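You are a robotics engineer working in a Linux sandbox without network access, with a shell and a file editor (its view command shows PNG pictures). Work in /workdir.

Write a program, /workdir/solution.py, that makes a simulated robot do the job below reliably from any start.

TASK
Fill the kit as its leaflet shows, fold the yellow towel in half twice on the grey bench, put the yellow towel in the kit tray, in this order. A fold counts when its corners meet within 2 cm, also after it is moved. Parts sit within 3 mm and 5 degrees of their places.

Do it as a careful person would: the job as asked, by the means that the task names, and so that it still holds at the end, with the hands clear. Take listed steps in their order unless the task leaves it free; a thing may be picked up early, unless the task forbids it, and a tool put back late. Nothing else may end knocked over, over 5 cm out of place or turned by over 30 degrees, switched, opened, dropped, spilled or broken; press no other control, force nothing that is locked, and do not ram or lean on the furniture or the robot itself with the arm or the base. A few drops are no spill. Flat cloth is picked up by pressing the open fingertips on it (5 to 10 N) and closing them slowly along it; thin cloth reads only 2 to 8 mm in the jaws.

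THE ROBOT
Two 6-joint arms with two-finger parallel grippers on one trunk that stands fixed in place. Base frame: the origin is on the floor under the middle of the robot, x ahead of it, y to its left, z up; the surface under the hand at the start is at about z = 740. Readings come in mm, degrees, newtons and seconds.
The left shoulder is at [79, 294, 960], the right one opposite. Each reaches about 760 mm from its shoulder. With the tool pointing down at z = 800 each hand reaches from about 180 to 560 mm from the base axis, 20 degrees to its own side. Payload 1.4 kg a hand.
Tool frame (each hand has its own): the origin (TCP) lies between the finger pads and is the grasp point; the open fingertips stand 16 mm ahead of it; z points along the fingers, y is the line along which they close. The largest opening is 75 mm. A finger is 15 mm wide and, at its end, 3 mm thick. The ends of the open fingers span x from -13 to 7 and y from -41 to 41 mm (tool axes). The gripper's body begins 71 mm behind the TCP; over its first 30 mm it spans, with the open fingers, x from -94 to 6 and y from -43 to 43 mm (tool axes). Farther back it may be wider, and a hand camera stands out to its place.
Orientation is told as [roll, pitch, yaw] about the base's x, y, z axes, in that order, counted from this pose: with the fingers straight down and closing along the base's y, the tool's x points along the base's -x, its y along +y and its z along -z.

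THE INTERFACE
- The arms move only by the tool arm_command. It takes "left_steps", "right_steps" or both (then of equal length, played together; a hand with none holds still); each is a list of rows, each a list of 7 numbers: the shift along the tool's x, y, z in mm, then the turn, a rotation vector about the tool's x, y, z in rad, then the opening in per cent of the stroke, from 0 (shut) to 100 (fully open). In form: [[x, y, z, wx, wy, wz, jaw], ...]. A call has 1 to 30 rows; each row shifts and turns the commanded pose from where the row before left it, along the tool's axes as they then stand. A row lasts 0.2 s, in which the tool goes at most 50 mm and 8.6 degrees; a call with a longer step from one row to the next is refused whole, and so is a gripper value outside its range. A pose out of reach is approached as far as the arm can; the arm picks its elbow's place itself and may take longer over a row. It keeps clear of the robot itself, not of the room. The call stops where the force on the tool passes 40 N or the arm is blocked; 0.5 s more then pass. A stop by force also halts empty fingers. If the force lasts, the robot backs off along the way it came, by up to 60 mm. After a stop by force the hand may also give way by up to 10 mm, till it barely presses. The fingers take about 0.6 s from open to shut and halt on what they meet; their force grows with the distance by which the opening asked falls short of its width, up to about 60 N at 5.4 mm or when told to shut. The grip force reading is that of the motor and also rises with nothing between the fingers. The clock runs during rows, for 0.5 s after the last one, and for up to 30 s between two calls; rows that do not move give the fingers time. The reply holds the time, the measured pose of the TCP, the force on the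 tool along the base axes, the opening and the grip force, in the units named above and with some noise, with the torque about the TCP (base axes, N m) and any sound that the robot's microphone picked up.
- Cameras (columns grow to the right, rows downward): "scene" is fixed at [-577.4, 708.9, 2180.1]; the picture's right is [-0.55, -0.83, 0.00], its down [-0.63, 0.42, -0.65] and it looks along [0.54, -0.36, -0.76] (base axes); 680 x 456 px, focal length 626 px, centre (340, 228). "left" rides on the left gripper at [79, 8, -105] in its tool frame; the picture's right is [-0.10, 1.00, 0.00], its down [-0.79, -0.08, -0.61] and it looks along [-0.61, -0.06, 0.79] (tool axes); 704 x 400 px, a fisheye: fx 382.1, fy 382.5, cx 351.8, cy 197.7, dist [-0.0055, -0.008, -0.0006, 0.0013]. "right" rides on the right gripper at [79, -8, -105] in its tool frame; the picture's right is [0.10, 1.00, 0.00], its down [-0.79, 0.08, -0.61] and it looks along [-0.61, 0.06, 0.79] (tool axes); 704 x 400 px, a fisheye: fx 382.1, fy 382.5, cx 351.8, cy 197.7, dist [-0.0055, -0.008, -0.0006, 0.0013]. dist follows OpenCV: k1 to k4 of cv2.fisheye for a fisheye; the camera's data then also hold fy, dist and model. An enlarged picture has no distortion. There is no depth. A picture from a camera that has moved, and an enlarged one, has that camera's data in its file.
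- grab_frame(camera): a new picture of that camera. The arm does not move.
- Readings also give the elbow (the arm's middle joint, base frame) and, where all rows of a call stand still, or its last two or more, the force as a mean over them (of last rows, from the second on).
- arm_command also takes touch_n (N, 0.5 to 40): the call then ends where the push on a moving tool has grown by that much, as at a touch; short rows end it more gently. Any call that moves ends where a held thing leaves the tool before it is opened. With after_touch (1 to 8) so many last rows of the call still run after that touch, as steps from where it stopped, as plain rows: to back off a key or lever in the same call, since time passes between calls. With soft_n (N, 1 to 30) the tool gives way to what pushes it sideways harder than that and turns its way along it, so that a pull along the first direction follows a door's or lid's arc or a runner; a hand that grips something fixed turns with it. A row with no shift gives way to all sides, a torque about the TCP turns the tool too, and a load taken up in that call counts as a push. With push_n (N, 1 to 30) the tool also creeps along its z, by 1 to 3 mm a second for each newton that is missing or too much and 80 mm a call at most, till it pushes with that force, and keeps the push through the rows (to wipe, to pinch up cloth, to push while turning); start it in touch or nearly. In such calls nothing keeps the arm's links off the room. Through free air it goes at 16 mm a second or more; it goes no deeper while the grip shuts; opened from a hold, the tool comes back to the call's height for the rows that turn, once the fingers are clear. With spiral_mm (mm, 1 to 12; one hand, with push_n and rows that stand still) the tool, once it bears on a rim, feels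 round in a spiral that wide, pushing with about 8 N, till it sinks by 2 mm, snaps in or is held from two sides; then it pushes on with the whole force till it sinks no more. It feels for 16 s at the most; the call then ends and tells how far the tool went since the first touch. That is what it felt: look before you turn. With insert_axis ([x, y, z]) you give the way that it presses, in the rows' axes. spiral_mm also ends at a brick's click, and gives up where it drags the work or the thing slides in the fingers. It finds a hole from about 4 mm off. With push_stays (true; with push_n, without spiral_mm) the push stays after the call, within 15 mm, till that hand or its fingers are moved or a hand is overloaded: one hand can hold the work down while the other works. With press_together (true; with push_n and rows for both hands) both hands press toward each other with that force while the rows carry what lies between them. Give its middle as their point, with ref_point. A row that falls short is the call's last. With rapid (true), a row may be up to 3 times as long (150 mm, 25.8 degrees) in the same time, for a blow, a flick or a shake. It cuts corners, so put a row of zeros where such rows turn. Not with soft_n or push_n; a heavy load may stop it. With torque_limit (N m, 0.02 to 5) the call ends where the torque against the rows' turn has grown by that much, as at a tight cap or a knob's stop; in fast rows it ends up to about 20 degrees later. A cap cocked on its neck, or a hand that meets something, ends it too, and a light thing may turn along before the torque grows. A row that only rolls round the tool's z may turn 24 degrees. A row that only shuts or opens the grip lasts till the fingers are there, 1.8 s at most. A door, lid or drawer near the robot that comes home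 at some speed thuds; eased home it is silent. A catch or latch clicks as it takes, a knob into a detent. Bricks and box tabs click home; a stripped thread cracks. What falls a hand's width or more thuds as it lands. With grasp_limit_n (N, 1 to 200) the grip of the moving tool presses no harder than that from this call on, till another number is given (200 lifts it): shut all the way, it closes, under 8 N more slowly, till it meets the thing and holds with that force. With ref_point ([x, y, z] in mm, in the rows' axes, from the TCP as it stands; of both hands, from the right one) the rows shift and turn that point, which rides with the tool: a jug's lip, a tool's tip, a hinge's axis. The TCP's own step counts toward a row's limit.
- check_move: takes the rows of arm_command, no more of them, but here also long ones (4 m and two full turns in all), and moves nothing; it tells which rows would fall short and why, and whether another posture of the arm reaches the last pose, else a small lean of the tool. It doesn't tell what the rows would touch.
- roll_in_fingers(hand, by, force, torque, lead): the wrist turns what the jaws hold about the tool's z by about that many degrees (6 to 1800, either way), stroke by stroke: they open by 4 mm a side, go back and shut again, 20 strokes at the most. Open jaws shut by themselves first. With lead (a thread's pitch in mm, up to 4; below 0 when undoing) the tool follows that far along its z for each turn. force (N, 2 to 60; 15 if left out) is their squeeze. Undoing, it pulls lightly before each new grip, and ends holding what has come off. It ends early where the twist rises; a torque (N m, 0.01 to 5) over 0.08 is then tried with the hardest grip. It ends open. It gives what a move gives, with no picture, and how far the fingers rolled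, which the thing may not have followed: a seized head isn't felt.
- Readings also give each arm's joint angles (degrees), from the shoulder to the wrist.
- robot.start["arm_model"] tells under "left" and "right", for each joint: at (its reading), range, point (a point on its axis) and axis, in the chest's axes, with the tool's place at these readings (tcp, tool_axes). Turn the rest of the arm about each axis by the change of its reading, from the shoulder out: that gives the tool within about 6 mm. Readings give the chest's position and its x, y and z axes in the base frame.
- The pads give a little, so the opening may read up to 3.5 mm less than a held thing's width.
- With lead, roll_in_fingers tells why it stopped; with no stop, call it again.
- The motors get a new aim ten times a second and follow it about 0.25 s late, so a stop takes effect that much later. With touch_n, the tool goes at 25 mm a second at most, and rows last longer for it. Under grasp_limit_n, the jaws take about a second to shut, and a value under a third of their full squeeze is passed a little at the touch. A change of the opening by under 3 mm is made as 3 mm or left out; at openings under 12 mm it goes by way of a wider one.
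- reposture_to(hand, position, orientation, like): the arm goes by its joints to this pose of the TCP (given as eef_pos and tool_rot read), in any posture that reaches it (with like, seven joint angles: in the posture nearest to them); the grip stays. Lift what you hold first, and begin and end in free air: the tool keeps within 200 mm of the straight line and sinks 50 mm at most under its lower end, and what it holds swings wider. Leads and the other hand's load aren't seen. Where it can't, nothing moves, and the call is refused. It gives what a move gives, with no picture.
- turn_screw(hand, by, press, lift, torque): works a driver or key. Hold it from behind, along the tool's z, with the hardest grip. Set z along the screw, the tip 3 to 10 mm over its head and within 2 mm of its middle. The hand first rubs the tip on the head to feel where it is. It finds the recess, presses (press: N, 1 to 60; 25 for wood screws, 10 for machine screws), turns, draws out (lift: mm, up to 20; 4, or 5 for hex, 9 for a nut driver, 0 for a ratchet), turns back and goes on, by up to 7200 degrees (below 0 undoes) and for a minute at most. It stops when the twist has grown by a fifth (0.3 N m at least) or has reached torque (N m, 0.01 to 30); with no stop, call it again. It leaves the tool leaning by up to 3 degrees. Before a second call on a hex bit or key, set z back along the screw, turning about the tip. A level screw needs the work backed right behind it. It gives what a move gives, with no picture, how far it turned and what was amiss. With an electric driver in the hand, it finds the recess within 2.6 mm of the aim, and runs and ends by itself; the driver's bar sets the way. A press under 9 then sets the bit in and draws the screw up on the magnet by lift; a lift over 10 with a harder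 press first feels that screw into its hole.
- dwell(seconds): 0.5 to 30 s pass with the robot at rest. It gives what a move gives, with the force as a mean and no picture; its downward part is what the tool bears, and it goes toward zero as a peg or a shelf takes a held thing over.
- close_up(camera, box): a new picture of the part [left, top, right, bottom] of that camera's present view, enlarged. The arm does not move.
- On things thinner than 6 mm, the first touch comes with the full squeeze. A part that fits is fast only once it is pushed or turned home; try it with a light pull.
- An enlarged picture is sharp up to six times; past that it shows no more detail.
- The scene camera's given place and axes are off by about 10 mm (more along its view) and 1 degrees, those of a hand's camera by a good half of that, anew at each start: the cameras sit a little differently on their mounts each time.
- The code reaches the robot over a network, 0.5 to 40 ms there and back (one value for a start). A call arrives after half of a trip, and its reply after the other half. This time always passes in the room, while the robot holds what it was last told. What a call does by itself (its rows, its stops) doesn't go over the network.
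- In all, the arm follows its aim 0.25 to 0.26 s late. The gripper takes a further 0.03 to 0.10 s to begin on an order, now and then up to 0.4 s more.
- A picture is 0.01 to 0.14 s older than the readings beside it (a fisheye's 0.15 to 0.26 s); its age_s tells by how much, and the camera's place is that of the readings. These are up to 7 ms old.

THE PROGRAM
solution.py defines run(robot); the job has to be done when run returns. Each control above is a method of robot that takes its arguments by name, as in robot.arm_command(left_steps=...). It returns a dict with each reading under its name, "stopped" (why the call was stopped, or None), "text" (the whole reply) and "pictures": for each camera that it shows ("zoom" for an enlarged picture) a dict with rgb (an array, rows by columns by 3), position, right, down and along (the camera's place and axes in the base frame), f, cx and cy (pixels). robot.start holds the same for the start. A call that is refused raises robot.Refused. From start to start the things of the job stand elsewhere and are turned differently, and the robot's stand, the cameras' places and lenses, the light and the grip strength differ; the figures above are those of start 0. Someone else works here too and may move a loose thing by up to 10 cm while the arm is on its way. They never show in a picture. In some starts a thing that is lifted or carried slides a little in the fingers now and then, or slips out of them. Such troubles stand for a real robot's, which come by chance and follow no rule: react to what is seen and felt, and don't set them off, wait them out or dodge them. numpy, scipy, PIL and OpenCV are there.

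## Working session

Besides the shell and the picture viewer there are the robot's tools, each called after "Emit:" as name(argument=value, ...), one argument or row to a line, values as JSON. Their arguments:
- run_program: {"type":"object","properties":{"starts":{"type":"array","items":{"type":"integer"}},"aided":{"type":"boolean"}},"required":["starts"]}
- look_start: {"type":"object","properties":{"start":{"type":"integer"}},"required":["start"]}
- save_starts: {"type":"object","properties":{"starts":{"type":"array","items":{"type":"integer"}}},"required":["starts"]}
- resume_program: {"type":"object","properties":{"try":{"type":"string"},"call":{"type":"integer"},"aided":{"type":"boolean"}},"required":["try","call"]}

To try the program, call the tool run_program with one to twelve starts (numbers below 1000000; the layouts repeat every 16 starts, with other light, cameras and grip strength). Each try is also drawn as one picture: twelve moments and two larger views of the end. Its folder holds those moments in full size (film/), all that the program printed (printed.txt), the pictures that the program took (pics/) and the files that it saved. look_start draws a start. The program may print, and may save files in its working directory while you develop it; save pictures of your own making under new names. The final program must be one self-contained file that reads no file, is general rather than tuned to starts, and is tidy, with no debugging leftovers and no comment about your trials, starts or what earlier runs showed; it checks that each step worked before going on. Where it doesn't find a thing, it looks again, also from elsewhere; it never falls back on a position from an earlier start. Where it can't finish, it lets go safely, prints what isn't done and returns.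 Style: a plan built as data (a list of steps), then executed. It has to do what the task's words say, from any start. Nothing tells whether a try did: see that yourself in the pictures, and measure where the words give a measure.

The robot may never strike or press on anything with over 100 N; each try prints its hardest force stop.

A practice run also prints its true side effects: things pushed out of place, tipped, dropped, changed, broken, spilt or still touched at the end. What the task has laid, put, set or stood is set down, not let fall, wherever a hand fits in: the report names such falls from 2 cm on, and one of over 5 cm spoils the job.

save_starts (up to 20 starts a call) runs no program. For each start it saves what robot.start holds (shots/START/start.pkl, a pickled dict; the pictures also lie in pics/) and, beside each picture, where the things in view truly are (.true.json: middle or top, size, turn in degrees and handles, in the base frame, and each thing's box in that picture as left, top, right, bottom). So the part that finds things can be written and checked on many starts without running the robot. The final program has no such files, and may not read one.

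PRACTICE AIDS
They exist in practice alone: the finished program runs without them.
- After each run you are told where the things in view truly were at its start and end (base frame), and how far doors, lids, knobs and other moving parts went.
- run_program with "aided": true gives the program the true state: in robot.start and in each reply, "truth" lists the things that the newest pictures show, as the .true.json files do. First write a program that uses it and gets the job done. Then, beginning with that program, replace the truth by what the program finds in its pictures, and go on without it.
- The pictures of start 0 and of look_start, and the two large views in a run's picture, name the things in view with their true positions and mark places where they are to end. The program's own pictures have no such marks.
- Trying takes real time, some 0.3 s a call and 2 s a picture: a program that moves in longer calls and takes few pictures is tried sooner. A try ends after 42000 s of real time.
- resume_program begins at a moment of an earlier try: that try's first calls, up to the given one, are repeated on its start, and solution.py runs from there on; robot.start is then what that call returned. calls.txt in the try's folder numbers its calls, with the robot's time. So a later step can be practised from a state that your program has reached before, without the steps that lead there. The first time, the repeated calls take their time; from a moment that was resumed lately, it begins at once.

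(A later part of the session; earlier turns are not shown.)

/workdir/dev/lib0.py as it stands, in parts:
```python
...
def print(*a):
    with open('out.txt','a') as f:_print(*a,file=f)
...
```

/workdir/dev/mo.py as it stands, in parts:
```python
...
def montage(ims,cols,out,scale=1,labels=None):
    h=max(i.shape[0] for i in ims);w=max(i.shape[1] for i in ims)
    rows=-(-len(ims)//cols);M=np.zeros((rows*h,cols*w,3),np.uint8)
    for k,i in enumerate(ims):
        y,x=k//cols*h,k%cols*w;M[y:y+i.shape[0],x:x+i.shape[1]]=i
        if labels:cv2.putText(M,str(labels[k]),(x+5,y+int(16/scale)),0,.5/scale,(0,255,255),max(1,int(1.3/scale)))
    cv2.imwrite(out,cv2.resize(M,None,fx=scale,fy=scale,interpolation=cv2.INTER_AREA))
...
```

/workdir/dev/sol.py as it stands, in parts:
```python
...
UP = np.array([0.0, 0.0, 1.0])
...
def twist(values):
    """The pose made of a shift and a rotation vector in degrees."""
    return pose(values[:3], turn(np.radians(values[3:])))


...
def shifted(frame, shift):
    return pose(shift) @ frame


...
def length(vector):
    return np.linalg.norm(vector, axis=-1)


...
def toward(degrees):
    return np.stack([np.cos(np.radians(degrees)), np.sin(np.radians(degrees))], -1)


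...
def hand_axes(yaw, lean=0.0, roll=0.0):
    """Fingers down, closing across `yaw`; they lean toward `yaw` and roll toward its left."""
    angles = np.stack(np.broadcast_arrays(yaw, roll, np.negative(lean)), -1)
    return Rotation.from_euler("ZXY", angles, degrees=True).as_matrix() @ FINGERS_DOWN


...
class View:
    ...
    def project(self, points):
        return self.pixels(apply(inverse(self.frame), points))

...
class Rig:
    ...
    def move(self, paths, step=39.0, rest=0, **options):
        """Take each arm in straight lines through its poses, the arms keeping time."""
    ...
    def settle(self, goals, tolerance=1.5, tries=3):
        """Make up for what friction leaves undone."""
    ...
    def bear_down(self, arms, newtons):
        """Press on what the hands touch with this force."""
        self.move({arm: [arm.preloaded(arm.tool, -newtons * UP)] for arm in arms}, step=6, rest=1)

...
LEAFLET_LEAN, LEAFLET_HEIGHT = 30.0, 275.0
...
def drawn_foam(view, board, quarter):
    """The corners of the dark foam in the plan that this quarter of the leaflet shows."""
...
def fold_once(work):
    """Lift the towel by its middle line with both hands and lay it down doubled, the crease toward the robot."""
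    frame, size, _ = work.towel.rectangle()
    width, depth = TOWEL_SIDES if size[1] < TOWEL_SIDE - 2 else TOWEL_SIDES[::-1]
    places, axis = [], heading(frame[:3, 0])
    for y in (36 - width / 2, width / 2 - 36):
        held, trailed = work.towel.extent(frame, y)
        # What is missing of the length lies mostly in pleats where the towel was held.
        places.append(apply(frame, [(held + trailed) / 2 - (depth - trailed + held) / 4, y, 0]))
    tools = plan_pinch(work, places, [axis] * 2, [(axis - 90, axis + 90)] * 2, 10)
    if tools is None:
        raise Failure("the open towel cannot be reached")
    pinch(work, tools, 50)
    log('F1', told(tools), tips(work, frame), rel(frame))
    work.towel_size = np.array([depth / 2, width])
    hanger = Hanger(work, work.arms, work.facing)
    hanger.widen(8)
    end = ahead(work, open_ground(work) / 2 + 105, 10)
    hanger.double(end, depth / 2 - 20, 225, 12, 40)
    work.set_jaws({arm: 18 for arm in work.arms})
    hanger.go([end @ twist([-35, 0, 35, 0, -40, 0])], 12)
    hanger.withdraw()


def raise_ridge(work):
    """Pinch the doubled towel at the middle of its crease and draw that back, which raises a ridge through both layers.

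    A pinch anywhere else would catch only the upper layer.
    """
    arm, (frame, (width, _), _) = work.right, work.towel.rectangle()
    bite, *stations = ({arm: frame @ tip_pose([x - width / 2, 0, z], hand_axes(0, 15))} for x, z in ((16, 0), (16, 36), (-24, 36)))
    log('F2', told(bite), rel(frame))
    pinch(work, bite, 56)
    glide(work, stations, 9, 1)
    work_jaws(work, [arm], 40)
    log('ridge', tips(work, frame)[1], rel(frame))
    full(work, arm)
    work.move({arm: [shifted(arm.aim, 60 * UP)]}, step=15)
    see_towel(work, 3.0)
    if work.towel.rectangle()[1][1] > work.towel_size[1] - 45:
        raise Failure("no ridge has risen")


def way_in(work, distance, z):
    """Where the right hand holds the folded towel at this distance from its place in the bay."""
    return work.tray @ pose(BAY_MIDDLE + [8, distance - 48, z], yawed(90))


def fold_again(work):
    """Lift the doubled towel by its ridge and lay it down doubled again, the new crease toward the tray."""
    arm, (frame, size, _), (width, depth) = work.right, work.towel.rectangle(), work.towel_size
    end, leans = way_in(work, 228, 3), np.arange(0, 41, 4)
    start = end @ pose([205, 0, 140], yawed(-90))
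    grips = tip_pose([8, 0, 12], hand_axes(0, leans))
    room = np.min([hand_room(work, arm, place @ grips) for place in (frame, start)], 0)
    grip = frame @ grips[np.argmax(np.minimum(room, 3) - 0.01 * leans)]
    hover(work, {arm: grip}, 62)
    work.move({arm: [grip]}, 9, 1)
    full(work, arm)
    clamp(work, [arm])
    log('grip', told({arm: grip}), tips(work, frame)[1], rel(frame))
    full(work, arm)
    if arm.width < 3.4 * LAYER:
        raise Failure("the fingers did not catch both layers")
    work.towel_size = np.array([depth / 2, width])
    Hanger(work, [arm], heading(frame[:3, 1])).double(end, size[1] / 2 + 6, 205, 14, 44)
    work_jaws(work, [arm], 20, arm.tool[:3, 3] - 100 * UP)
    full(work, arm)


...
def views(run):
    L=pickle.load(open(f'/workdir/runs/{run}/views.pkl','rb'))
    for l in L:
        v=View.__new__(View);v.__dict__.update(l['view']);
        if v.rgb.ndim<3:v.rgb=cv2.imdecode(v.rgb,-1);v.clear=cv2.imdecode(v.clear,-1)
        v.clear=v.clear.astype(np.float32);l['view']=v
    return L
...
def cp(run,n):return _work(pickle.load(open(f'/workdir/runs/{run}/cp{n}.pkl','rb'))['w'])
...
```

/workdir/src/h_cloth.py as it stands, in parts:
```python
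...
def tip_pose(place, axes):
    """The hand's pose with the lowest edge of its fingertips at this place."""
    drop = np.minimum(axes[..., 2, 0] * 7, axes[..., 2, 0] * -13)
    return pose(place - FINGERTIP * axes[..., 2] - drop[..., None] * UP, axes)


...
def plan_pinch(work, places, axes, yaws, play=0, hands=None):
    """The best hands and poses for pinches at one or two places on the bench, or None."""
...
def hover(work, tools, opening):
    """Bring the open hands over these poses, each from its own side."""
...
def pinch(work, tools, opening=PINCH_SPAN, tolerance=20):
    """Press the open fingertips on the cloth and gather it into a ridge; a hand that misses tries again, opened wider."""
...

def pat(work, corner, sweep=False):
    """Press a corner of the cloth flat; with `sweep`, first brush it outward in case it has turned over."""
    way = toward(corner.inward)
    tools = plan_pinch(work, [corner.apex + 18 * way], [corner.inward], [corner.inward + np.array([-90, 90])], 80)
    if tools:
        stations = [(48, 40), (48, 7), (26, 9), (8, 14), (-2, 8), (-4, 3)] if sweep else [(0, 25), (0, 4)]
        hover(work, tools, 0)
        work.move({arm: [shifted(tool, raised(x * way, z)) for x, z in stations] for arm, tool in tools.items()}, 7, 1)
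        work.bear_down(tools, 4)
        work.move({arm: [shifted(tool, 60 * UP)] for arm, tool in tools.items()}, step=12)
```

```bash
cd /workdir && ./ed <<'EOF'
s=open('/workdir/src/h_cloth.py').read();s=s[:s.index('def pat(')]+'''def pat(work, corner):
    """Press a corner of the cloth flat."""
    place = corner.apex + 18 * toward(corner.inward)
    tools = plan_pinch(work, [place], [corner.inward], [corner.inward + np.array([-90, 90])], 80)
    if tools:
        hover(work, tools, 0)
        work.move({arm: [shifted(tool, 4 * UP)] for arm, tool in tools.items()}, 7, 1)
        work.bear_down(tools, 4)
        work.move({arm: [shifted(tool, 60 * UP)] for arm, tool in tools.items()}, step=12)
''';open('/workdir/src/h_cloth.py','w').write(s)
F('i').rep('pinch(work, tools, 50)','pinch(work, tools, 50, 2)').rep('pinch(work, bite, 56)','pinch(work, bite, 56, 2)').rep('''    work.move({arm: [grip]}, 9, 1)
''','''    work.move({arm: [grip]}, 9, 1)
    work.settle({arm: grip})
''').rep('tip_pose([8, 0, 12], hand_axes(0, leans))','tip_pose([16, 2, 13], hand_axes(0, leans))').rep('BAY_MIDDLE + [8, distance - 48, z]','BAY_MIDDLE + [12, distance - 56, z]')
EOF
cat src/f_kit.py; sed -n '1,200p' runs/158_start13/out.txt | cut -c1-170 | awk -F: '$1>=78 && $1<=200'
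```

```text
# ---------------------------------------------------------------- filling the kit

GRIP_HEIGHT, PAD_AHEAD, CARRY_HEIGHT = 36.0, 8.0, 54.0
JAW_SPARE = 18.0
# A part that lies on its side is gripped this far above its axis, to keep the slanting fingers off the bench.
LYING_LIFT = 5.0


def hand_points(arm, opening):
    """The hand's outline, with further points all along the fingers."""
    shares = np.array([0.1, 0.2, 0.35, 0.5, 0.75])[:, None, None]
    fingers = [hull[:4] + shares * (hull[4:] - hull[:4]) for hull in gripper_hulls(opening, 84)[:2]]
    return np.vstack([arm.outline(opening), *fingers[0], *fingers[1]])


def parts_room(work, points, but):
    """Distance of points from all parts but one."""
    room = np.full(points.shape[:-1], 500.0)
    for order, frame in known_frames(work, but).items():
        x, y, z = np.moveaxis(apply(inverse(frame), points), -1, 0)
        across = [np.hypot(x, y)] if order.kind == "jar" else [abs(x), abs(y)]
        along = np.maximum(z - PART_HEIGHT, -z)
        room = np.minimum(room, outside(*np.subtract(across, HALF_WIDTH[order.kind]), along))
    return room


def hand_merit(work, order, tools, opening):
    """How freely the hand can come down to each pose and rise again; negative where it cannot."""
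    arm = work.right
    above = shifted(tools, CARRY_HEIGHT * UP)
    merit = np.min([arm.slack(tools) - 1.5, arm.slack(above) - 1.5,
                    arm.body_room(tools) - 6, arm.body_room(above) - 6], 0)
    shape = hand_points(arm, opening)
    points, margin = apply_each(tools[merit > 0], shape), np.where(shape[:, 2] > -10, 0, 6)
    rooms = [points[..., 2] - margin - 1, work.leaflet_room(points) - 6, parts_room(work, points, order) - 3,
             work.tray_room(points) - margin + 1]
    merit[merit > 0] = np.minimum(merit[merit > 0], np.min(rooms, (0, 2), initial=8))
    return merit


def grip_pose(yaw, lean, roll=0.0):
    """The hand's pose in the frame of the part that it grips."""
    return pose((GRIP_HEIGHT - PAD_AHEAD) * UP, hand_axes(yaw, lean, roll)) @ pose([0, 0, -PAD_AHEAD])


def grips(work, order, askew, spare):
    """Ways to take a part: the hand's poses, how the part then sits in it, and their merits."""
    part = work.parts[order]
    yaws = np.arange(0, 360, 10) if order.kind == "jar" else np.add.outer(np.arange(0, 360, 90), askew)
    leans = np.arange(-180, 180, 4) if part.fallen else np.arange(-24, 57, 4)
    yaw, lean, roll = (axis.ravel() for axis in np.meshgrid(yaws, leans, np.arange(-12, 13, 4)))
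    higher = pose(part.frame[2, :3] * [LYING_LIFT, LYING_LIFT, (2 * GRIP_HEIGHT - PART_HEIGHT) * (part.frame[2, 2] < -0.5)])
    tools = part.frame @ higher @ grip_pose(yaw, lean, roll)
    slew = wrapped(yaw, 90) * (order.kind == "stamp")
    holds = inverse(higher @ grip_pose(yaw - slew, lean))
    merit = hand_merit(work, order, tools, 2 * HALF_WIDTH[order.kind] + spare)
    fit = merit > 0
    return tools[fit], holds[fit], (merit - 0.1 * abs(lean) - 0.5 * abs(roll) - 0.3 * abs(slew))[fit]


def seats(work, order):
    """The poses in which a part may sit in its pocket."""
    yaws = np.arange(0, 360, 15) if order.kind == "jar" else np.zeros(1)
    return work.tray @ order.frame @ pose([0, 0, 0], turn(np.radians(yaws)[:, None] * UP))


def resting_places(work, order):
    """Free places on the bench, within easy reach, where a part can be stood and taken anew."""
    arm = work.right
    points = raised(grid(*BENCH + [[50, 50], [0, -700]], 20), 15).reshape(-1, 3)
    room = np.min([parts_room(work, points, order), work.tray_room(points), work.leaflet_room(points)], 0)
    ease = np.minimum(room, 70) - 0.3 * abs(length(points[:, :2] - arm.shoulder[:2]) - 370)
    chosen = raised(points[room > 40][np.argsort(-ease[room > 40])[:12]])
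    return np.array([pose(place, yawed(yaw)) for place in chosen for yaw in range(0, 360, 30)]).reshape(-1, 4, 4)


def lying_places(work, order):
    """Poses in which a part that cannot be stood up in one go can be laid, so that it can be from there."""
    lying = resting_places(work, order) @ twist([-PART_HEIGHT / 2, 0, HALF_WIDTH[order.kind], 0, 90, 0])
    ease = np.min([hand_merit(work, order, lying @ twist([-LYING_LIFT, 0, 0, slew, 0, 0]) @ grip_pose(0, 52), STROKE / 2)
                   for slew in (-20, 20)], 0)
    return np.array([place @ pose([0, 0, 0], yawed(yaw)) for place in lying[ease > 0] for yaw in range(0, 360, 90)]).reshape(-1, 4, 4)


def best_goal(work, order, hold, goals):
    """The one among these poses of a part that is easiest to reach with the part so held, or None."""
    tools = goals @ inverse(hold)
    merit = hand_merit(work, order, tools, 2 * HALF_WIDTH[order.kind] + 8)
    effort = abs(work.right.angles_for(tools)[:, 5]) + abs(heading(goals[:, :3, 0])) / 100
    ease = np.where(merit > 0, merit - effort, -np.inf)
    return goals[np.argmax(ease)] if (merit > 0).any() else None


def plan_transfer(work, order, destination, spare):
    """The best grip, hold and goal that take a part to one of the poses that `destination` gives."""
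    if work.parts[order].fallen and destination is seats:
        return None
    tools, holds, merits = grips(work, order, [0] if destination is seats else np.arange(-40, 41, 10), spare)
    goals = destination(work, order)
    lowest = apply_each(goals[:4, None] @ inverse(holds), work.right.outline(STROKE / 2))[..., 2].min(-1)
    usable = np.flatnonzero((lowest > 3).any(0))
    for k in usable[np.argsort(-merits[usable])][:150]:
        goal = best_goal(work, order, holds[k], goals)
        if goal is not None:
            return tools[k], holds[k], goal
    return None


def holding(arm, order):
    return arm.width > 2 * HALF_WIDTH[order.kind] - 6


def seen_hold(view, tool, kind, hold):
    """How the part sits in the hand by this picture; it may have slid or swung in the fingers."""
    frame = fit_part(view, tool, kind, tool @ hold, (9, 1, 14, 0, 21, 0))
    return hold if frame is None else inverse(tool) @ frame


def drawn_back(tool, share=1.0):
    """The pose from which the hand goes in for this grip."""
    return shifted(tool @ pose([0, 0, -24 * share]), 18 * share * UP)


def aim(work, order, tool):
    """Look at the part from just above; returns the corrected grip, or None if the part is elsewhere."""
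    arm, expected = work.right, work.parts[order]
    work.tag = 'hover'
    view = work.look(arm)
    noticed = not expected.fallen and order in notice_parts(work, view, expected.place + [[-130], [130]])
    distance, angle = gap(expected.frame, work.parts[order].frame)
    if distance > 8 or angle > 10:
        log('moved', distance, angle)
        return None
    frame = fit_part(view, arm.tool, order.kind, work.parts[order].frame, (14, 12, 14, 0, 0, 0))
    log('take', order.kind, round(heading(order.tint)), expected.place, noticed, view.dbg)
    if frame is None and not noticed:
        find_parts(work, [order])
        return None
    return shifted(tool, (work.parts[order].frame if frame is None else frame)[:3, 3] - expected.frame[:3, 3])


def take(work, order, tool, spare):
    """Grip the part and lift it; returns whether it is in the hand."""
    arm = work.right
    arm.jaw = 2 * HALF_WIDTH[order.kind] + spare
    work.swing(arm, drawn_back(tool), GRIP_HEIGHT + CARRY_HEIGHT)
    tool = aim(work, order, tool)
    if tool is None:
        return False
    work.move({arm: [drawn_back(tool, 0.65), shifted(tool, 1.5 * UP)]}, step=10, rest=1)
    work.settle({arm: tool}, 3, 2)
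    work.set_jaws({arm: 0}, grasp_limit_n=40)
    work.move({arm: [shifted(tool, CARRY_HEIGHT * UP)]}, step=18)
    if holding(arm, order):
        del work.parts[order]
    return holding(arm, order)


def tray_near(work, view):
    """The tray's pose as this picture shows it, if it is still where it was."""
    return track_tray(view, work.tray, (12, 8, 5, 3, 2, 2), work.taken, (10, 10, 3, 1, 1, 3))


def line_up(work, order, hold, seat):
    """Bring the held part just over its pocket; returns how it is held and where the seat is."""
    arm, tray = work.right, work.tray
    for clearance in (22, 18):
        view = work.look(arm)
        VIEWS[-1].update(hold=hold, kind=order.kind)
        hold = seen_hold(view, arm.tool, order.kind, hold)
        d = view.dbg
        view.hide(body_points(order.kind, arm.tool @ hold, 2), 2)
        tray = tray_near(work, view)
        log('  hold', *d, 'tray', view.dbg)
        if tray is None or not holding(arm, order):
            return hold, None
        work.tray = levelled(tray)
        work.move({arm: [shifted(tray @ seat @ inverse(hold), clearance * UP)]}, step=12, rest=1)
    return hold, tray @ seat


def sink(work, hold, seat):
    """Lower the part into its pocket; if it lands on the foam, try again a little to each side."""
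    arm, goal = work.right, seat @ inverse(hold)
    depth = FOAM_TOP - TRAY_FLOOR

    def offset():
        return (inverse(seat) @ arm.tool @ hold)[:3, 3]

    o = []
    for aside in [np.zeros(2), *2.2 * toward(heading(goal[:3, 0]) + np.array([0, 180, 90, 270]))]:
        above = shifted(goal, raised(aside, depth + 4))
        work.move({arm: [above]}, step=4, rest=1)
        work.settle({arm: above}, 1.8, 2)
        work.move({arm: [shifted(arm.aim, raised(0.4 * (above - arm.tool)[:2, 3], -depth - 1))]}, step=4, rest=1)
        o.append(offset())
        if offset()[2] < depth - 4:
            work.move({arm: [shifted(arm.aim, -5 * UP)]}, step=3, rest=1)
        if offset()[2] < 3:
            log('  down', len(o), *o, offset(), SETTLE[-2:])
            return True
    log('  stuck', *o)
    return False


def is_seated(work, view, order):
    """Whether the picture shows the part down in its pocket, the right way round."""
    tray = tray_near(work, view)
    seat = (work.tray if tray is None else tray) @ order.frame
    for part in parts_in(work, view, seat[:2, 3] + [[-40], [40]], seat[2, 3]):
        distance, angle = gap(seat, part.turned_like(order).frame)
        log('  seated', view.dbg, round(distance, 1), round(angle, 1), part.dbg)
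        if order_for(work, part) is order and distance < 2.5 and (order.kind == "jar" or angle < 4):
            return True
    return False


def insert(work, order, hold, seat):
    """Put the held part into its pocket, and take it up again as long as it does not sit well."""
    arm, width = work.right, 2 * HALF_WIDTH[order.kind]
    seat = inverse(work.tray) @ seat
    for _ in range(3):
        above = shifted(work.tray @ seat @ inverse(hold), (CARRY_HEIGHT - TRAY_FLOOR) * UP)
        if not (work.swing(arm, above, GRIP_HEIGHT + CARRY_HEIGHT) and holding(arm, order)):
            break
        work.tag = 'held'
        hold, place = line_up(work, order, hold, seat)
        if place is None:
            refind_tray(work, arm)
        elif sink(work, hold, place):
            goal = arm.tool
            work.move({arm: [goal]})
            work.set_jaws({arm: width + 8})
            work.move({arm: [shifted(goal, 25 * UP)]}, step=9)
            arm.jaw = width + JAW_SPARE
            work.move({arm: [shifted(goal, 55 * UP)]}, rest=2)
            work.filled.add(order)
            work.tag = 'done'
            if is_seated(work, work.look(arm), order):
                return
            work.filled.remove(order)
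            work.move({arm: [shifted(goal, 4 * UP)]}, step=12, rest=1)
            work.set_jaws({arm: 0})
    set_down(work, order, hold, best_goal(work, order, hold, resting_places(work, order)))


def set_down(work, order, hold, place):
    """Stand the held part on the bench, and see where it is."""
    arm = work.right
    if holding(arm, order):
        if place is None:
            raise Failure(f"there is no room to set the {order.kind} down")
        work.swing(arm, shifted(place @ inverse(hold), 22 * UP), GRIP_HEIGHT + CARRY_HEIGHT)
        goal = place @ inverse(seen_hold(work.look(arm), arm.tool, order.kind, hold))
        work.move({arm: [shifted(goal, 8 * UP), shifted(goal, -UP)]}, step=5, rest=1)
        work.set_jaws({arm: 2 * HALF_WIDTH[order.kind] + JAW_SPARE})
        work.move({arm: [shifted(goal, 45 * UP)]}, step=15, rest=2)
        work.tag = 'rest'
        if order in notice_parts(work, work.look(arm), place[:2, 3] + [[-80], [80]]):
            return
    find_parts(work, [order])


def fill_pockets(work, kind):
    """Put all parts of this kind into their pockets, the nearest first."""
    for _ in range(25):
        pending = [order for order in work.parts if order.kind == kind]
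        if not pending:
            return
        pending.sort(key=lambda order: length(work.parts[order].place - work.right.shoulder[:2]))
        for destination, spare, order in itertools.product((seats, resting_places, lying_places),
                                                           (JAW_SPARE, JAW_SPARE / 2), pending):
            transfer = plan_transfer(work, order, destination, spare)
            if transfer:
                break
        else:
            raise Failure(f"no {kind} that is left can be reached")
        tool, hold, goal = transfer
        log('plan', destination.__name__, told({work.right: tool}))
        if take(work, order, tool, spare):
            (insert if destination is seats else set_down)(work, order, hold, goal)
    raise Failure(f"not every {kind} went into its pocket")


def check_kit(work):
    """See that every part sits in its pocket; those that do not count as loose again."""
    doubtful = list(work.orders)
    for within in (400, 330, 290):
        tops = apply(work.tray, raised([order.place for order in doubtful], TRAY_FLOOR + PART_HEIGHT))
        marks = np.vstack([foam_marks(work)[::4], (tops[:, None] + raised(25 * section("jar", 4)[0])).reshape(-1, 3)])
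        work.face(work.right, marks, border=30, within=within, steepness=0.8)
        work.tag = 'kit'
        view = work.look(work.right)
        doubtful = [order for order in doubtful if not is_seated(work, view, order)]
        log('kit', len(doubtful))
        if not doubtful:
            return
    work.filled -= set(doubtful)
    raise Failure(f"{len(doubtful)} of the kit's parts are not in their pockets")
80:  seated 164, 0.98 1.3 0.1 0.85, 40, 0.00
81: CP next 7 fill_pockets t 137.5 139
81: plan seats ['r', -78, 0, 0]
83: take stamp -127 [-94.5 -152.6] True [0, 0, 0, 0, 0, 0], 0.68, 0.75
88:  hold [2 0 0 0 -6 0] 0.68 0.86 tray 220, 1.0
90:  hold [2 0 -2 0 0 0] 0.66 0.8 tray 205, 1.0
95:  down 1 [-0.2 -0.3 3.7] [-0.4 -0.3 -1.2] [1.9, 0.8]
100:  seated 197, 1.0 1.8 0.9 0.85, 40, 0.30
100: plan seats ['r', -54, 0, 0]
102: take stamp -65 [18.3 -213.6] True [0, 0, 0, 0, 0, 0], 0.73, 0.97
108:  hold [0 0 2 0 -3 0] 0.66 0.92 tray 146, 1.0
110:  hold [0 0 0 0 0 0] 0.66 0.95 tray 123, 1.0
114:  down 1 [-0. -0.8 2.5] [-0. -0.3 1.5] [2.1, 1.1]
119:  seated 190, 0.99 0.9 0.1 0.92, 40, 0.26
119: plan resting_places ['r', -21, 40, 0]
121: take stamp 86 [241.9 -186.6] False [-2, -1, 0, 0, 0, 0], 0.64, 0.82
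130: plan seats ['r', 59, 0, 0]
132: moved 1.74 179.68
132: plan seats ['r', -30, 0, 0]
134: moved 2.20 90.52
134: plan seats ['r', -121, 0, 0]
136: moved 0.40 90.12
136: plan seats ['r', -31, 0, 0]
138: moved 2.32 89.41
138: plan seats ['r', -120, 0, 0]
140: moved 2.18 89.55
140: plan seats ['r', -31, 0, 0]
142: moved 2.01 89.64
142: plan seats ['r', -120, 0, 0]
144: moved 1.96 89.58
144: plan seats ['r', -31, 0, 0]
146: moved 1.60 89.66
146: plan seats ['r', -120, 0, 0]
148: moved 2.00 89.72
148: plan seats ['r', -31, 0, 0]
150: moved 1.99 89.68
150: plan seats ['r', -120, 0, 0]
152: moved 1.97 89.58
152: plan seats ['r', -31, 0, 0]
154: moved 2.29 89.64
154: plan seats ['r', -120, 0, 0]
156: moved 2.32 89.52
156: plan seats ['r', -31, 0, 0]
158: moved 2.31 89.23
158: plan seats ['r', -120, 0, 0]
160: moved 1.71 89.43
160: plan seats ['r', -31, 0, 0]
162: moved 2.03 89.65
162: plan seats ['r', -120, 0, 0]
164: moved 2.78 89.73
164: plan seats ['r', -31, 0, 0]
166: moved 2.47 89.46
166: plan seats ['r', -120, 0, 0]
168: moved 2.24 89.42
168: plan seats ['r', -31, 0, 0]
170: moved 2.08 89.75
170: plan seats ['r', -120, 0, 0]
172: moved 2.34 89.63
172: plan seats ['r', -31, 0, 0]
174: moved 2.47 89.42
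174: FAIL put the stamps in their pockets not every stamp went into its pocket
176: CP next 5 fill_pockets t 313.2 310
200: CP next 6 find_parts t 377.3 369
```

```bash
cd /workdir && sed -n '1,146p' src/d_parts.py; cat src/e_leaflet.py; head -5 runs/158_start13/out.txt | cut -c1-250; head -3 runs/154_start13/out.txt | cut -c1-250
```

```text
# ---------------------------------------------------------------- finding the parts

LABEL_TINT = 0.14 * toward(40)
# Half width and height of the lines that run round a part, from its foot to its top.
RINGS = {"jar": [(15.3, 0), (16, 26.5), (17, 32), (17, 40)], "stamp": [(13, 0), (14, 12), (14, 40)]}


@dataclass(eq=False)
class Part:
    """A jar or a stamp. Its frame stands in the middle of its foot; a fallen one shows no motif."""

    kind: str
    tint: np.ndarray
    frame: np.ndarray
    motif: np.ndarray = None

    @property
    def place(self):
        return self.frame[:2, 3]

    @property
    def middle(self):
        return apply(self.frame, PART_HEIGHT / 2 * UP)

    @property
    def fallen(self):
        return self.motif is None

    def unlikeness(self, other):
        """Degrees between the hues of two parts; far more for parts of different kinds."""
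        return abs(wrapped(heading(self.tint) - heading(other.tint))) + 360 * (self.kind != other.kind)

    def motif_fits(self, model):
        """How well this part's motif matches the model's, turned by none, one, two or three quarters."""
        mine, theirs = (cv2.GaussianBlur(part.motif, (0, 0), 1.2) for part in (self, model))
        return np.array([cv2.matchTemplate(np.rot90(mine, -k).copy(), theirs[5:-5, 5:-5], cv2.TM_CCOEFF_NORMED).max()
                         for k in range(4)]) * (self.kind == "stamp")

    def turned_like(self, model):
        """This part with its frame turned so that its motif lies in it as the model's does."""
        quarters = int(np.argmax(self.motif_fits(model)))
        return Part(self.kind, self.tint, self.frame @ pose([0, 0, 0], yawed(90 * quarters)),
                    np.rot90(self.motif, -quarters))


def chroma(colours):
    """Where colours lie on the colour wheel: hue as the direction, saturation as the length."""
    return colours @ toward(np.array([0, 120, 240])) / (colours.max(-1, keepdims=True) + 0.08)


def balanced(work, view):
    """The picture in units of the bench's own grey."""
    points = grid(*BENCH, 8)
    colours, seen = view.colours(raised(points))
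    seen &= (abs(points[..., 1] - work.tray[1, 3]) > TRAY_HALF[1] + 20) & (points[..., 0] < 220)
    seen &= colours[..., 2] > 0.4 * colours[..., 0]
    colours = colours[seen] if seen.sum() > 50 else view.rgb.reshape(-1, 3)
    blueness = (colours[:, 2] + 1.0) / (colours[:, 0] + 1.0)
    greyest = colours[(blueness >= np.percentile(blueness, 40)) & (blueness <= np.percentile(blueness, 80))]
    return (cv2.GaussianBlur(view.rgb, (0, 0), 0.6) / np.median(greyest, 0)).astype(np.float32)


def top_outline(kind, count=40):
    shape, normals = section(kind, count)
    return np.c_[raised(HALF_WIDTH[kind] * shape, PART_HEIGHT), raised(normals)]


def outline_scores(plan, kind, yaw):
    """How well the outline of a part's top fits at each cell of a plan with 1 mm cells."""
    outline = top_outline(kind, 20).reshape(-1, 2, 3) @ yawed(yaw).T
    total, edges = 0, {}
    for (x, y, _), normal in outline:
        direction = round(float(heading(normal))) % 180
        if direction not in edges:
            c, s = toward(direction).tolist()
            step = np.sqrt(abs(c * c * plan[0] + 2 * c * s * plan[1] + s * s * plan[2]))
            edges[direction] = step / (step + 0.05)
        total = total + np.roll(edges[direction], (-round(x), -round(y)), (0, 1))
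    return total / len(outline)


def describe(kind, frame, colours_at):
    """A part with the tint and the motif of its top; `colours_at` gives the colours of points."""
    points = raised(grid([-12, -12], [12, 12], 0.5), PART_HEIGHT)
    top = colours_at(apply(frame, points))
    tints = chroma(top)[length(points[..., :2]) < 12]
    return Part(kind, np.average(tints, 0, length(tints) ** 3 + 1e-9), frame, top.min(-1))


def parts_in(work, view, area, foot=0.0):
    """The upright parts in that area, with their feet at that height, whose tops the picture shows."""
    image = balanced(work, view)
    logarithm = np.log(image + 0.25)
    places = raised(grid(*area, 1.0), foot)
    pixels = view.project(places + PART_HEIGHT * UP)
    along_x, along_y = np.gradient(cv2.GaussianBlur(sample(logarithm, pixels), (0, 0), 0.7), axis=(0, 1))
    plain = cv2.erode(sample(view.clear, pixels), np.ones((3, 3)))
    plan = [plain * np.sum(a * b, -1) for a, b in ((along_x, along_x), (along_x, along_y), (along_y, along_y))]
    colourful = length(cv2.blur(chroma(sample(image, pixels)), (21, 21)))
    found = []
    for kind, yaws, least in (("jar", [0], 0.17), ("stamp", range(0, 90, 6), 0.08)):
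        scores = np.array([outline_scores(plan, kind, yaw) for yaw in yaws])
        best = scores.max(0) * (colourful > least)
        peaks = np.argwhere((best > 0.5) & (best == ndimage.maximum_filter(best, 7)))
        for row, column in sorted(peaks.tolist(), key=lambda cell: -best[tuple(cell)])[:50]:
            guess = pose(places[row, column], yawed(yaws[np.argmax(scores[:, row, column])]))
            close = 0.8 + 0.6 * view.focal[0] / length(view.eye - guess[:3, 3] - PART_HEIGHT * UP)
            frame, fitting, _ = fit_edges(view, 100 * logarithm, guess, lambda eye: top_outline(kind),
                                          (3, 2), [3, 3, 0, 0, 0, 5 * (kind == "stamp")], close)
            part = describe(kind, frame, lambda points: sample(image, view.project(points)))
            rough = np.std((part.motif - cv2.GaussianBlur(part.motif, (0, 0), 4))[5:-5, 5:-5])
            part.dbg = (best[row, column], fitting, round(float(rough), 3))
            if fitting >= 28 and (rough < 0.03 if kind == "jar" else rough > 0.04 and part.motif.max() > 0.5):
                found.append((best[row, column] + fitting / 100, part))
    parts = []
    for _, part in sorted(found, key=lambda entry: -entry[0]):
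        if all(length(part.place - other.place) > 26 for other in parts):
            parts.append(part)
    return parts


def body_points(kind, frame, margin=0.0):
    """Points round a part's foot and top."""
    shape = section("jar", 12)[0] if kind == "jar" else toward(np.arange(45, 360, 90)) * np.sqrt(2)
    return apply(frame, np.vstack([raised(shape * (HALF_WIDTH[kind] + margin), z) for z in (0, PART_HEIGHT)]))


def part_edges(kind, eye):
    """A part's edges as seen from `eye`: rows of a point, its outward side and the edge's direction."""
    shape, normals = section(kind, 40)
    facing = np.sum((eye[:2] - HALF_WIDTH[kind] * shape) * normals, 1) > 0
    edges = []
    for half, z in RINGS[kind]:
        whole = z == np.clip(eye[2], 0, PART_HEIGHT)
        edges.append(np.c_[raised(half * shape, z), raised(normals), raised(left_of(normals))][facing | whole])
    if kind == "jar":
        spread = np.degrees(np.arccos(min(1, 16 / length(eye[:2]))))
        corners, heights = 16 * toward(heading(eye) + np.array([-spread, spread])), np.linspace(3, 24, 7)
    else:
        corners, heights = 14 * np.array([[1, 1], [1, -1], [-1, -1], [-1, 1]]), np.linspace(14, 38, 8)
        corners = corners[(np.sign(corners) * eye[:2] > 14).any(1)]
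    edges += [np.r_[corner, z, unit(corner), 0, UP] for corner in corners for z in heights]
    return np.vstack(edges)



# ---------------------------------------------------------------- the leaflet

def tray_box(tray):
    corners = np.array(list(itertools.product((-1, 1), (-1, 1), (0, 1))))
    return apply(tray, corners * [*TRAY_HALF, TRAY_RIM])


def leaflet_foot(views):
    """The longest straight step from grey to white behind the tray: its frame and half its length."""
    along = np.arange(BENCH[0, 1], 560.0, 4.0)
    lines = np.array([pose([x, 0, 0], yawed(yaw)) for x in range(160, 360, 2) for yaw in range(-20, 21)])
    gain, count = 0, 0
    for view in views:
        (grey, near), (white, far) = (view.colours(apply_each(lines, along[:, None] * [0, 1, 0] + [x, 0, 0]))
                                      for x in (-6, 4))
        rise = np.log((white + 1.0) / (grey + 1.0)).min(-1)
        gain, count = gain + near * far * np.clip(rise - 0.14, -0.1, 0.1), count + near * far
    total = np.cumsum(np.where(count, gain / np.maximum(count, 1), -0.005), 1)
    line, last = np.unravel_index(np.argmax(total - np.minimum.accumulate(total, 1)), total.shape)
    first = np.argmin(total[line, :last + 1])
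    return lines[line] @ pose([0, (along[first] + along[last]) / 2, 0]), (along[last] - along[first]) / 2


def find_leaflet(work):
    """Find where the leaflet stands, so that it can be read and kept clear of."""
    views = []
    for middle in (60, -60, 180, 0):
        strip = raised(grid([190, middle - 300], [290, middle + 300], 50)).reshape(-1, 3)
        for view in work.survey(work.right, strip, 2, within=750, steepness=0.3):
            view.hide(tray_box(work.tray), 2)
            views.append(view)
        foot, half_width = leaflet_foot(views)
        if half_width > 195:
            work.leaflet = foot, half_width
            return
    raise Failure("the leaflet was not found")


def drawn_foam(view, board, quarter):
    """The corners of the dark foam in the plan that this quarter of the leaflet shows."""
    colours, seen = view.colours(apply(board, raised(grid(*quarter, 0.25))))
    dark = seen & (colours[..., 1] < 0.4 * np.percentile(colours[..., 1], 90))
    dark = cv2.morphologyEx(np.uint8(dark), cv2.MORPH_OPEN, np.ones((6, 6)))
    outlines = cv2.findContours(dark, cv2.RETR_EXTERNAL, cv2.CHAIN_APPROX_SIMPLE)[0]
    if not outlines:
        return None
    corners = quarter[0] + 0.25 * cv2.boxPoints(cv2.minAreaRect(max(outlines, key=cv2.contourArea)))[:, ::-1]
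    return apply(board, raised(corners[np.argsort(heading(corners - corners.mean(0)))]))


def drawn_parts(view, corners):
    """The parts that the plan shows in the pockets, with their frames in the tray."""
    foam = FOAM_MIDDLE[:2] + np.array([[-1, -1], [1, -1], [1, 1], [-1, 1]]) * FOAM_HALF
    to_leaflet = np.linalg.lstsq(raised(foam, 1), corners, rcond=None)[0]
    image = np.float32(1.6 * view.rgb / np.percentile(view.rgb, 90, (0, 1)))
    return [describe(kind, pose(raised(middle, TRAY_FLOOR)),
                     lambda points: sample(image, view.project(raised(points, 1) @ to_leaflet)))
            for kind, middle in POCKETS]


def read_leaflet(work):
    """Read from the leaflet's plan which part goes into which pocket, and which way round."""
    arm, (foot, half_width) = work.right, work.leaflet
    board = foot @ twist([0, 0, 0, 0, LEAFLET_LEAN - 90, 0])
    quarter = np.array([[6, 30 - half_width], [130, -25]])
    marks = apply(board, raised(grid(*quarter, 30))).reshape(-1, 3)
    for within in (330, 400, 480):
        work.face(arm, marks, within=within, normal=board[:3, 2], steepness=0.6)
        corners = drawn_foam(work.look(arm, marks), board, quarter)
        if corners is None:
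            continue
        view = work.look(arm, corners + 0.3 * (corners - corners.mean(0)))
        orders = drawn_parts(view, corners)
        log([(o.kind, round(heading(o.tint)), round(length(o.tint), 2)) for o in orders])
        distinct = all(first.unlikeness(second) > 20 for first, second in itertools.combinations(orders, 2))
        if distinct and all(length(order.tint) > 0.15 for order in orders):
            work.orders = orders
            return
    raise Failure("the leaflet could not be read")
5: CP next 4 find_leaflet t 12.0 10
8: ['jar', 2, 0.67, 'jar', -130, 0.42, 'jar', 108, 0.35, 'stamp', 4, 0.65, 'stamp', -127, 0.29, 'stamp', 86, 0.31, 'stamp', -65, 0.24]
9: CP next 5 read_leaflet t 16.6 14
18: CP next 6 find_parts t 43.4 38
18: plan seats ['r', -40, 0, 0]
5: CP next 4 find_leaflet t 11.9 9
8: ['jar', 2, 0.68, 'jar', -130, 0.43, 'jar', 108, 0.35, 'stamp', 4, 0.65, 'stamp', -128, 0.37, 'stamp', 90, 0.32, 'stamp', -73, 0.29]
9: CP next 5 read_leaflet t 16.6 15
```

```bash
cd /workdir/dev && cat > w3.py <<'EOF'
exec(open('sol.py').read())
from mo import montage
ims=[];lab=[]
for r in('158_start13','154_start13','138_start10'):
    w=cp(r,[int(l.split(':')[0]) for l in open(f'../runs/{r}/out.txt') if 'CP next 5' in l][0]);V=views(r);V=[v for v in V if v['view'].fisheye is None][:2]
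    foot,hw=w.leaflet;board = foot @ twist([0, 0, 0, 0, LEAFLET_LEAN - 90, 0]);quarter = np.array([[6, 30 - hw], [130, -25]])
    c=drawn_foam(V[0]['view'],board,quarter);print(r,length(c-np.roll(c,1,0)))
    for v in V:
        im=v['view'].rgb[...,::-1].copy();cv2.polylines(im,[np.int32(v['view'].project(c))],True,(0,255,0),1);o=np.zeros((500,640,3),np.uint8);k=min(640/im.shape[1],500/im.shape[0]);im=cv2.resize(im,None,fx=k,fy=k)[:500,:640];o[:im.shape[0],:im.shape[1]]=im;ims.append(o);lab.append(r)
montage(ims,4,'v.png',.75,lab)
EOF
python3 w3.py; grep -n "FOAM_HALF\|FOAM_MIDDLE\|^POCKETS" ../src/b_tray.py | head -5; sed -n '/^def fit_edges/,/^def track/p' ../src/b_tray.py
```

```text
158_start13 [69.7 32.9 69.7 32.9]
154_start13 [69.1 32.7 69.1 32.7]
138_start10 [69.8 33.3 69.8 33.3]
8:FOAM_MIDDLE, FOAM_HALF = np.array([-109.0, 0.0, FOAM_TOP]), np.array([51.0, 108.0])
13:POCKETS = ([("jar", np.array([-85.0, y])) for y in (64, 0, -64)]
56:            seen = (past < half - 0.3) & (abs(rim - FOAM_MIDDLE[:2]) < FOAM_HALF - 2).all(1)
128:    points = grid([-140, -140], [140, 140], step) @ yawed(yaw)[:2, :2] + FOAM_MIDDLE[:2]
129:    off = abs(points - FOAM_MIDDLE[:2]) - FOAM_HALF
def fit_edges(view, image, frame, model, reaches, freedom, close=0.8):
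    """Move `frame` till the model's edges lie on those of the image.

    `freedom` tells how far each shift and turn of the frame may be expected to go. Returns the
    frame, the number of edge points that fit within `close` pixels and their share of those in view.
    """
    guess, change = frame, np.zeros(6)
    stiffness = np.diag(0.1 / np.maximum(freedom, 1e-4) ** 2)
    for reach in reaches:
        edges = model(apply(inverse(frame), view.eye))
        pixels, across = edge_normals(view, frame, edges)
        offsets, found, visible = seek_edges(image, view.clear, pixels, across, reach)
        if found.sum() < 12:
            return guess, 0, 0.0
        points, across, aims = edges[found, :3], across[found], (pixels + across * offsets[:, None])[found]
        for _ in range(3):
            trials = [guess @ twist(change + step) for step in np.vstack([np.zeros(6), 0.01 * np.eye(6)])]
            misses = np.sum((aims - view.project(apply_each(np.array(trials), points))) * across, -1)
            slopes, miss = (misses[0] - misses[1:]) / 0.01, misses[0]
            weighted = slopes / (1 + (4 * miss / reach) ** 2)
            change += np.linalg.solve(weighted @ slopes.T + stiffness, weighted @ miss - stiffness @ change)
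        frame = guess @ twist(change)
    fitting = int(np.sum(abs(miss) < close))
    return frame, fitting, fitting / visible.sum()


def brightness(rgb):
    return cv2.GaussianBlur(rgb[..., :2].mean(-1).astype(np.float32), (0, 0), 0.7)


def track_tray(view, guess, reaches, taken=(), freedom=(30, 30, 30, 6, 6, 6)):
```

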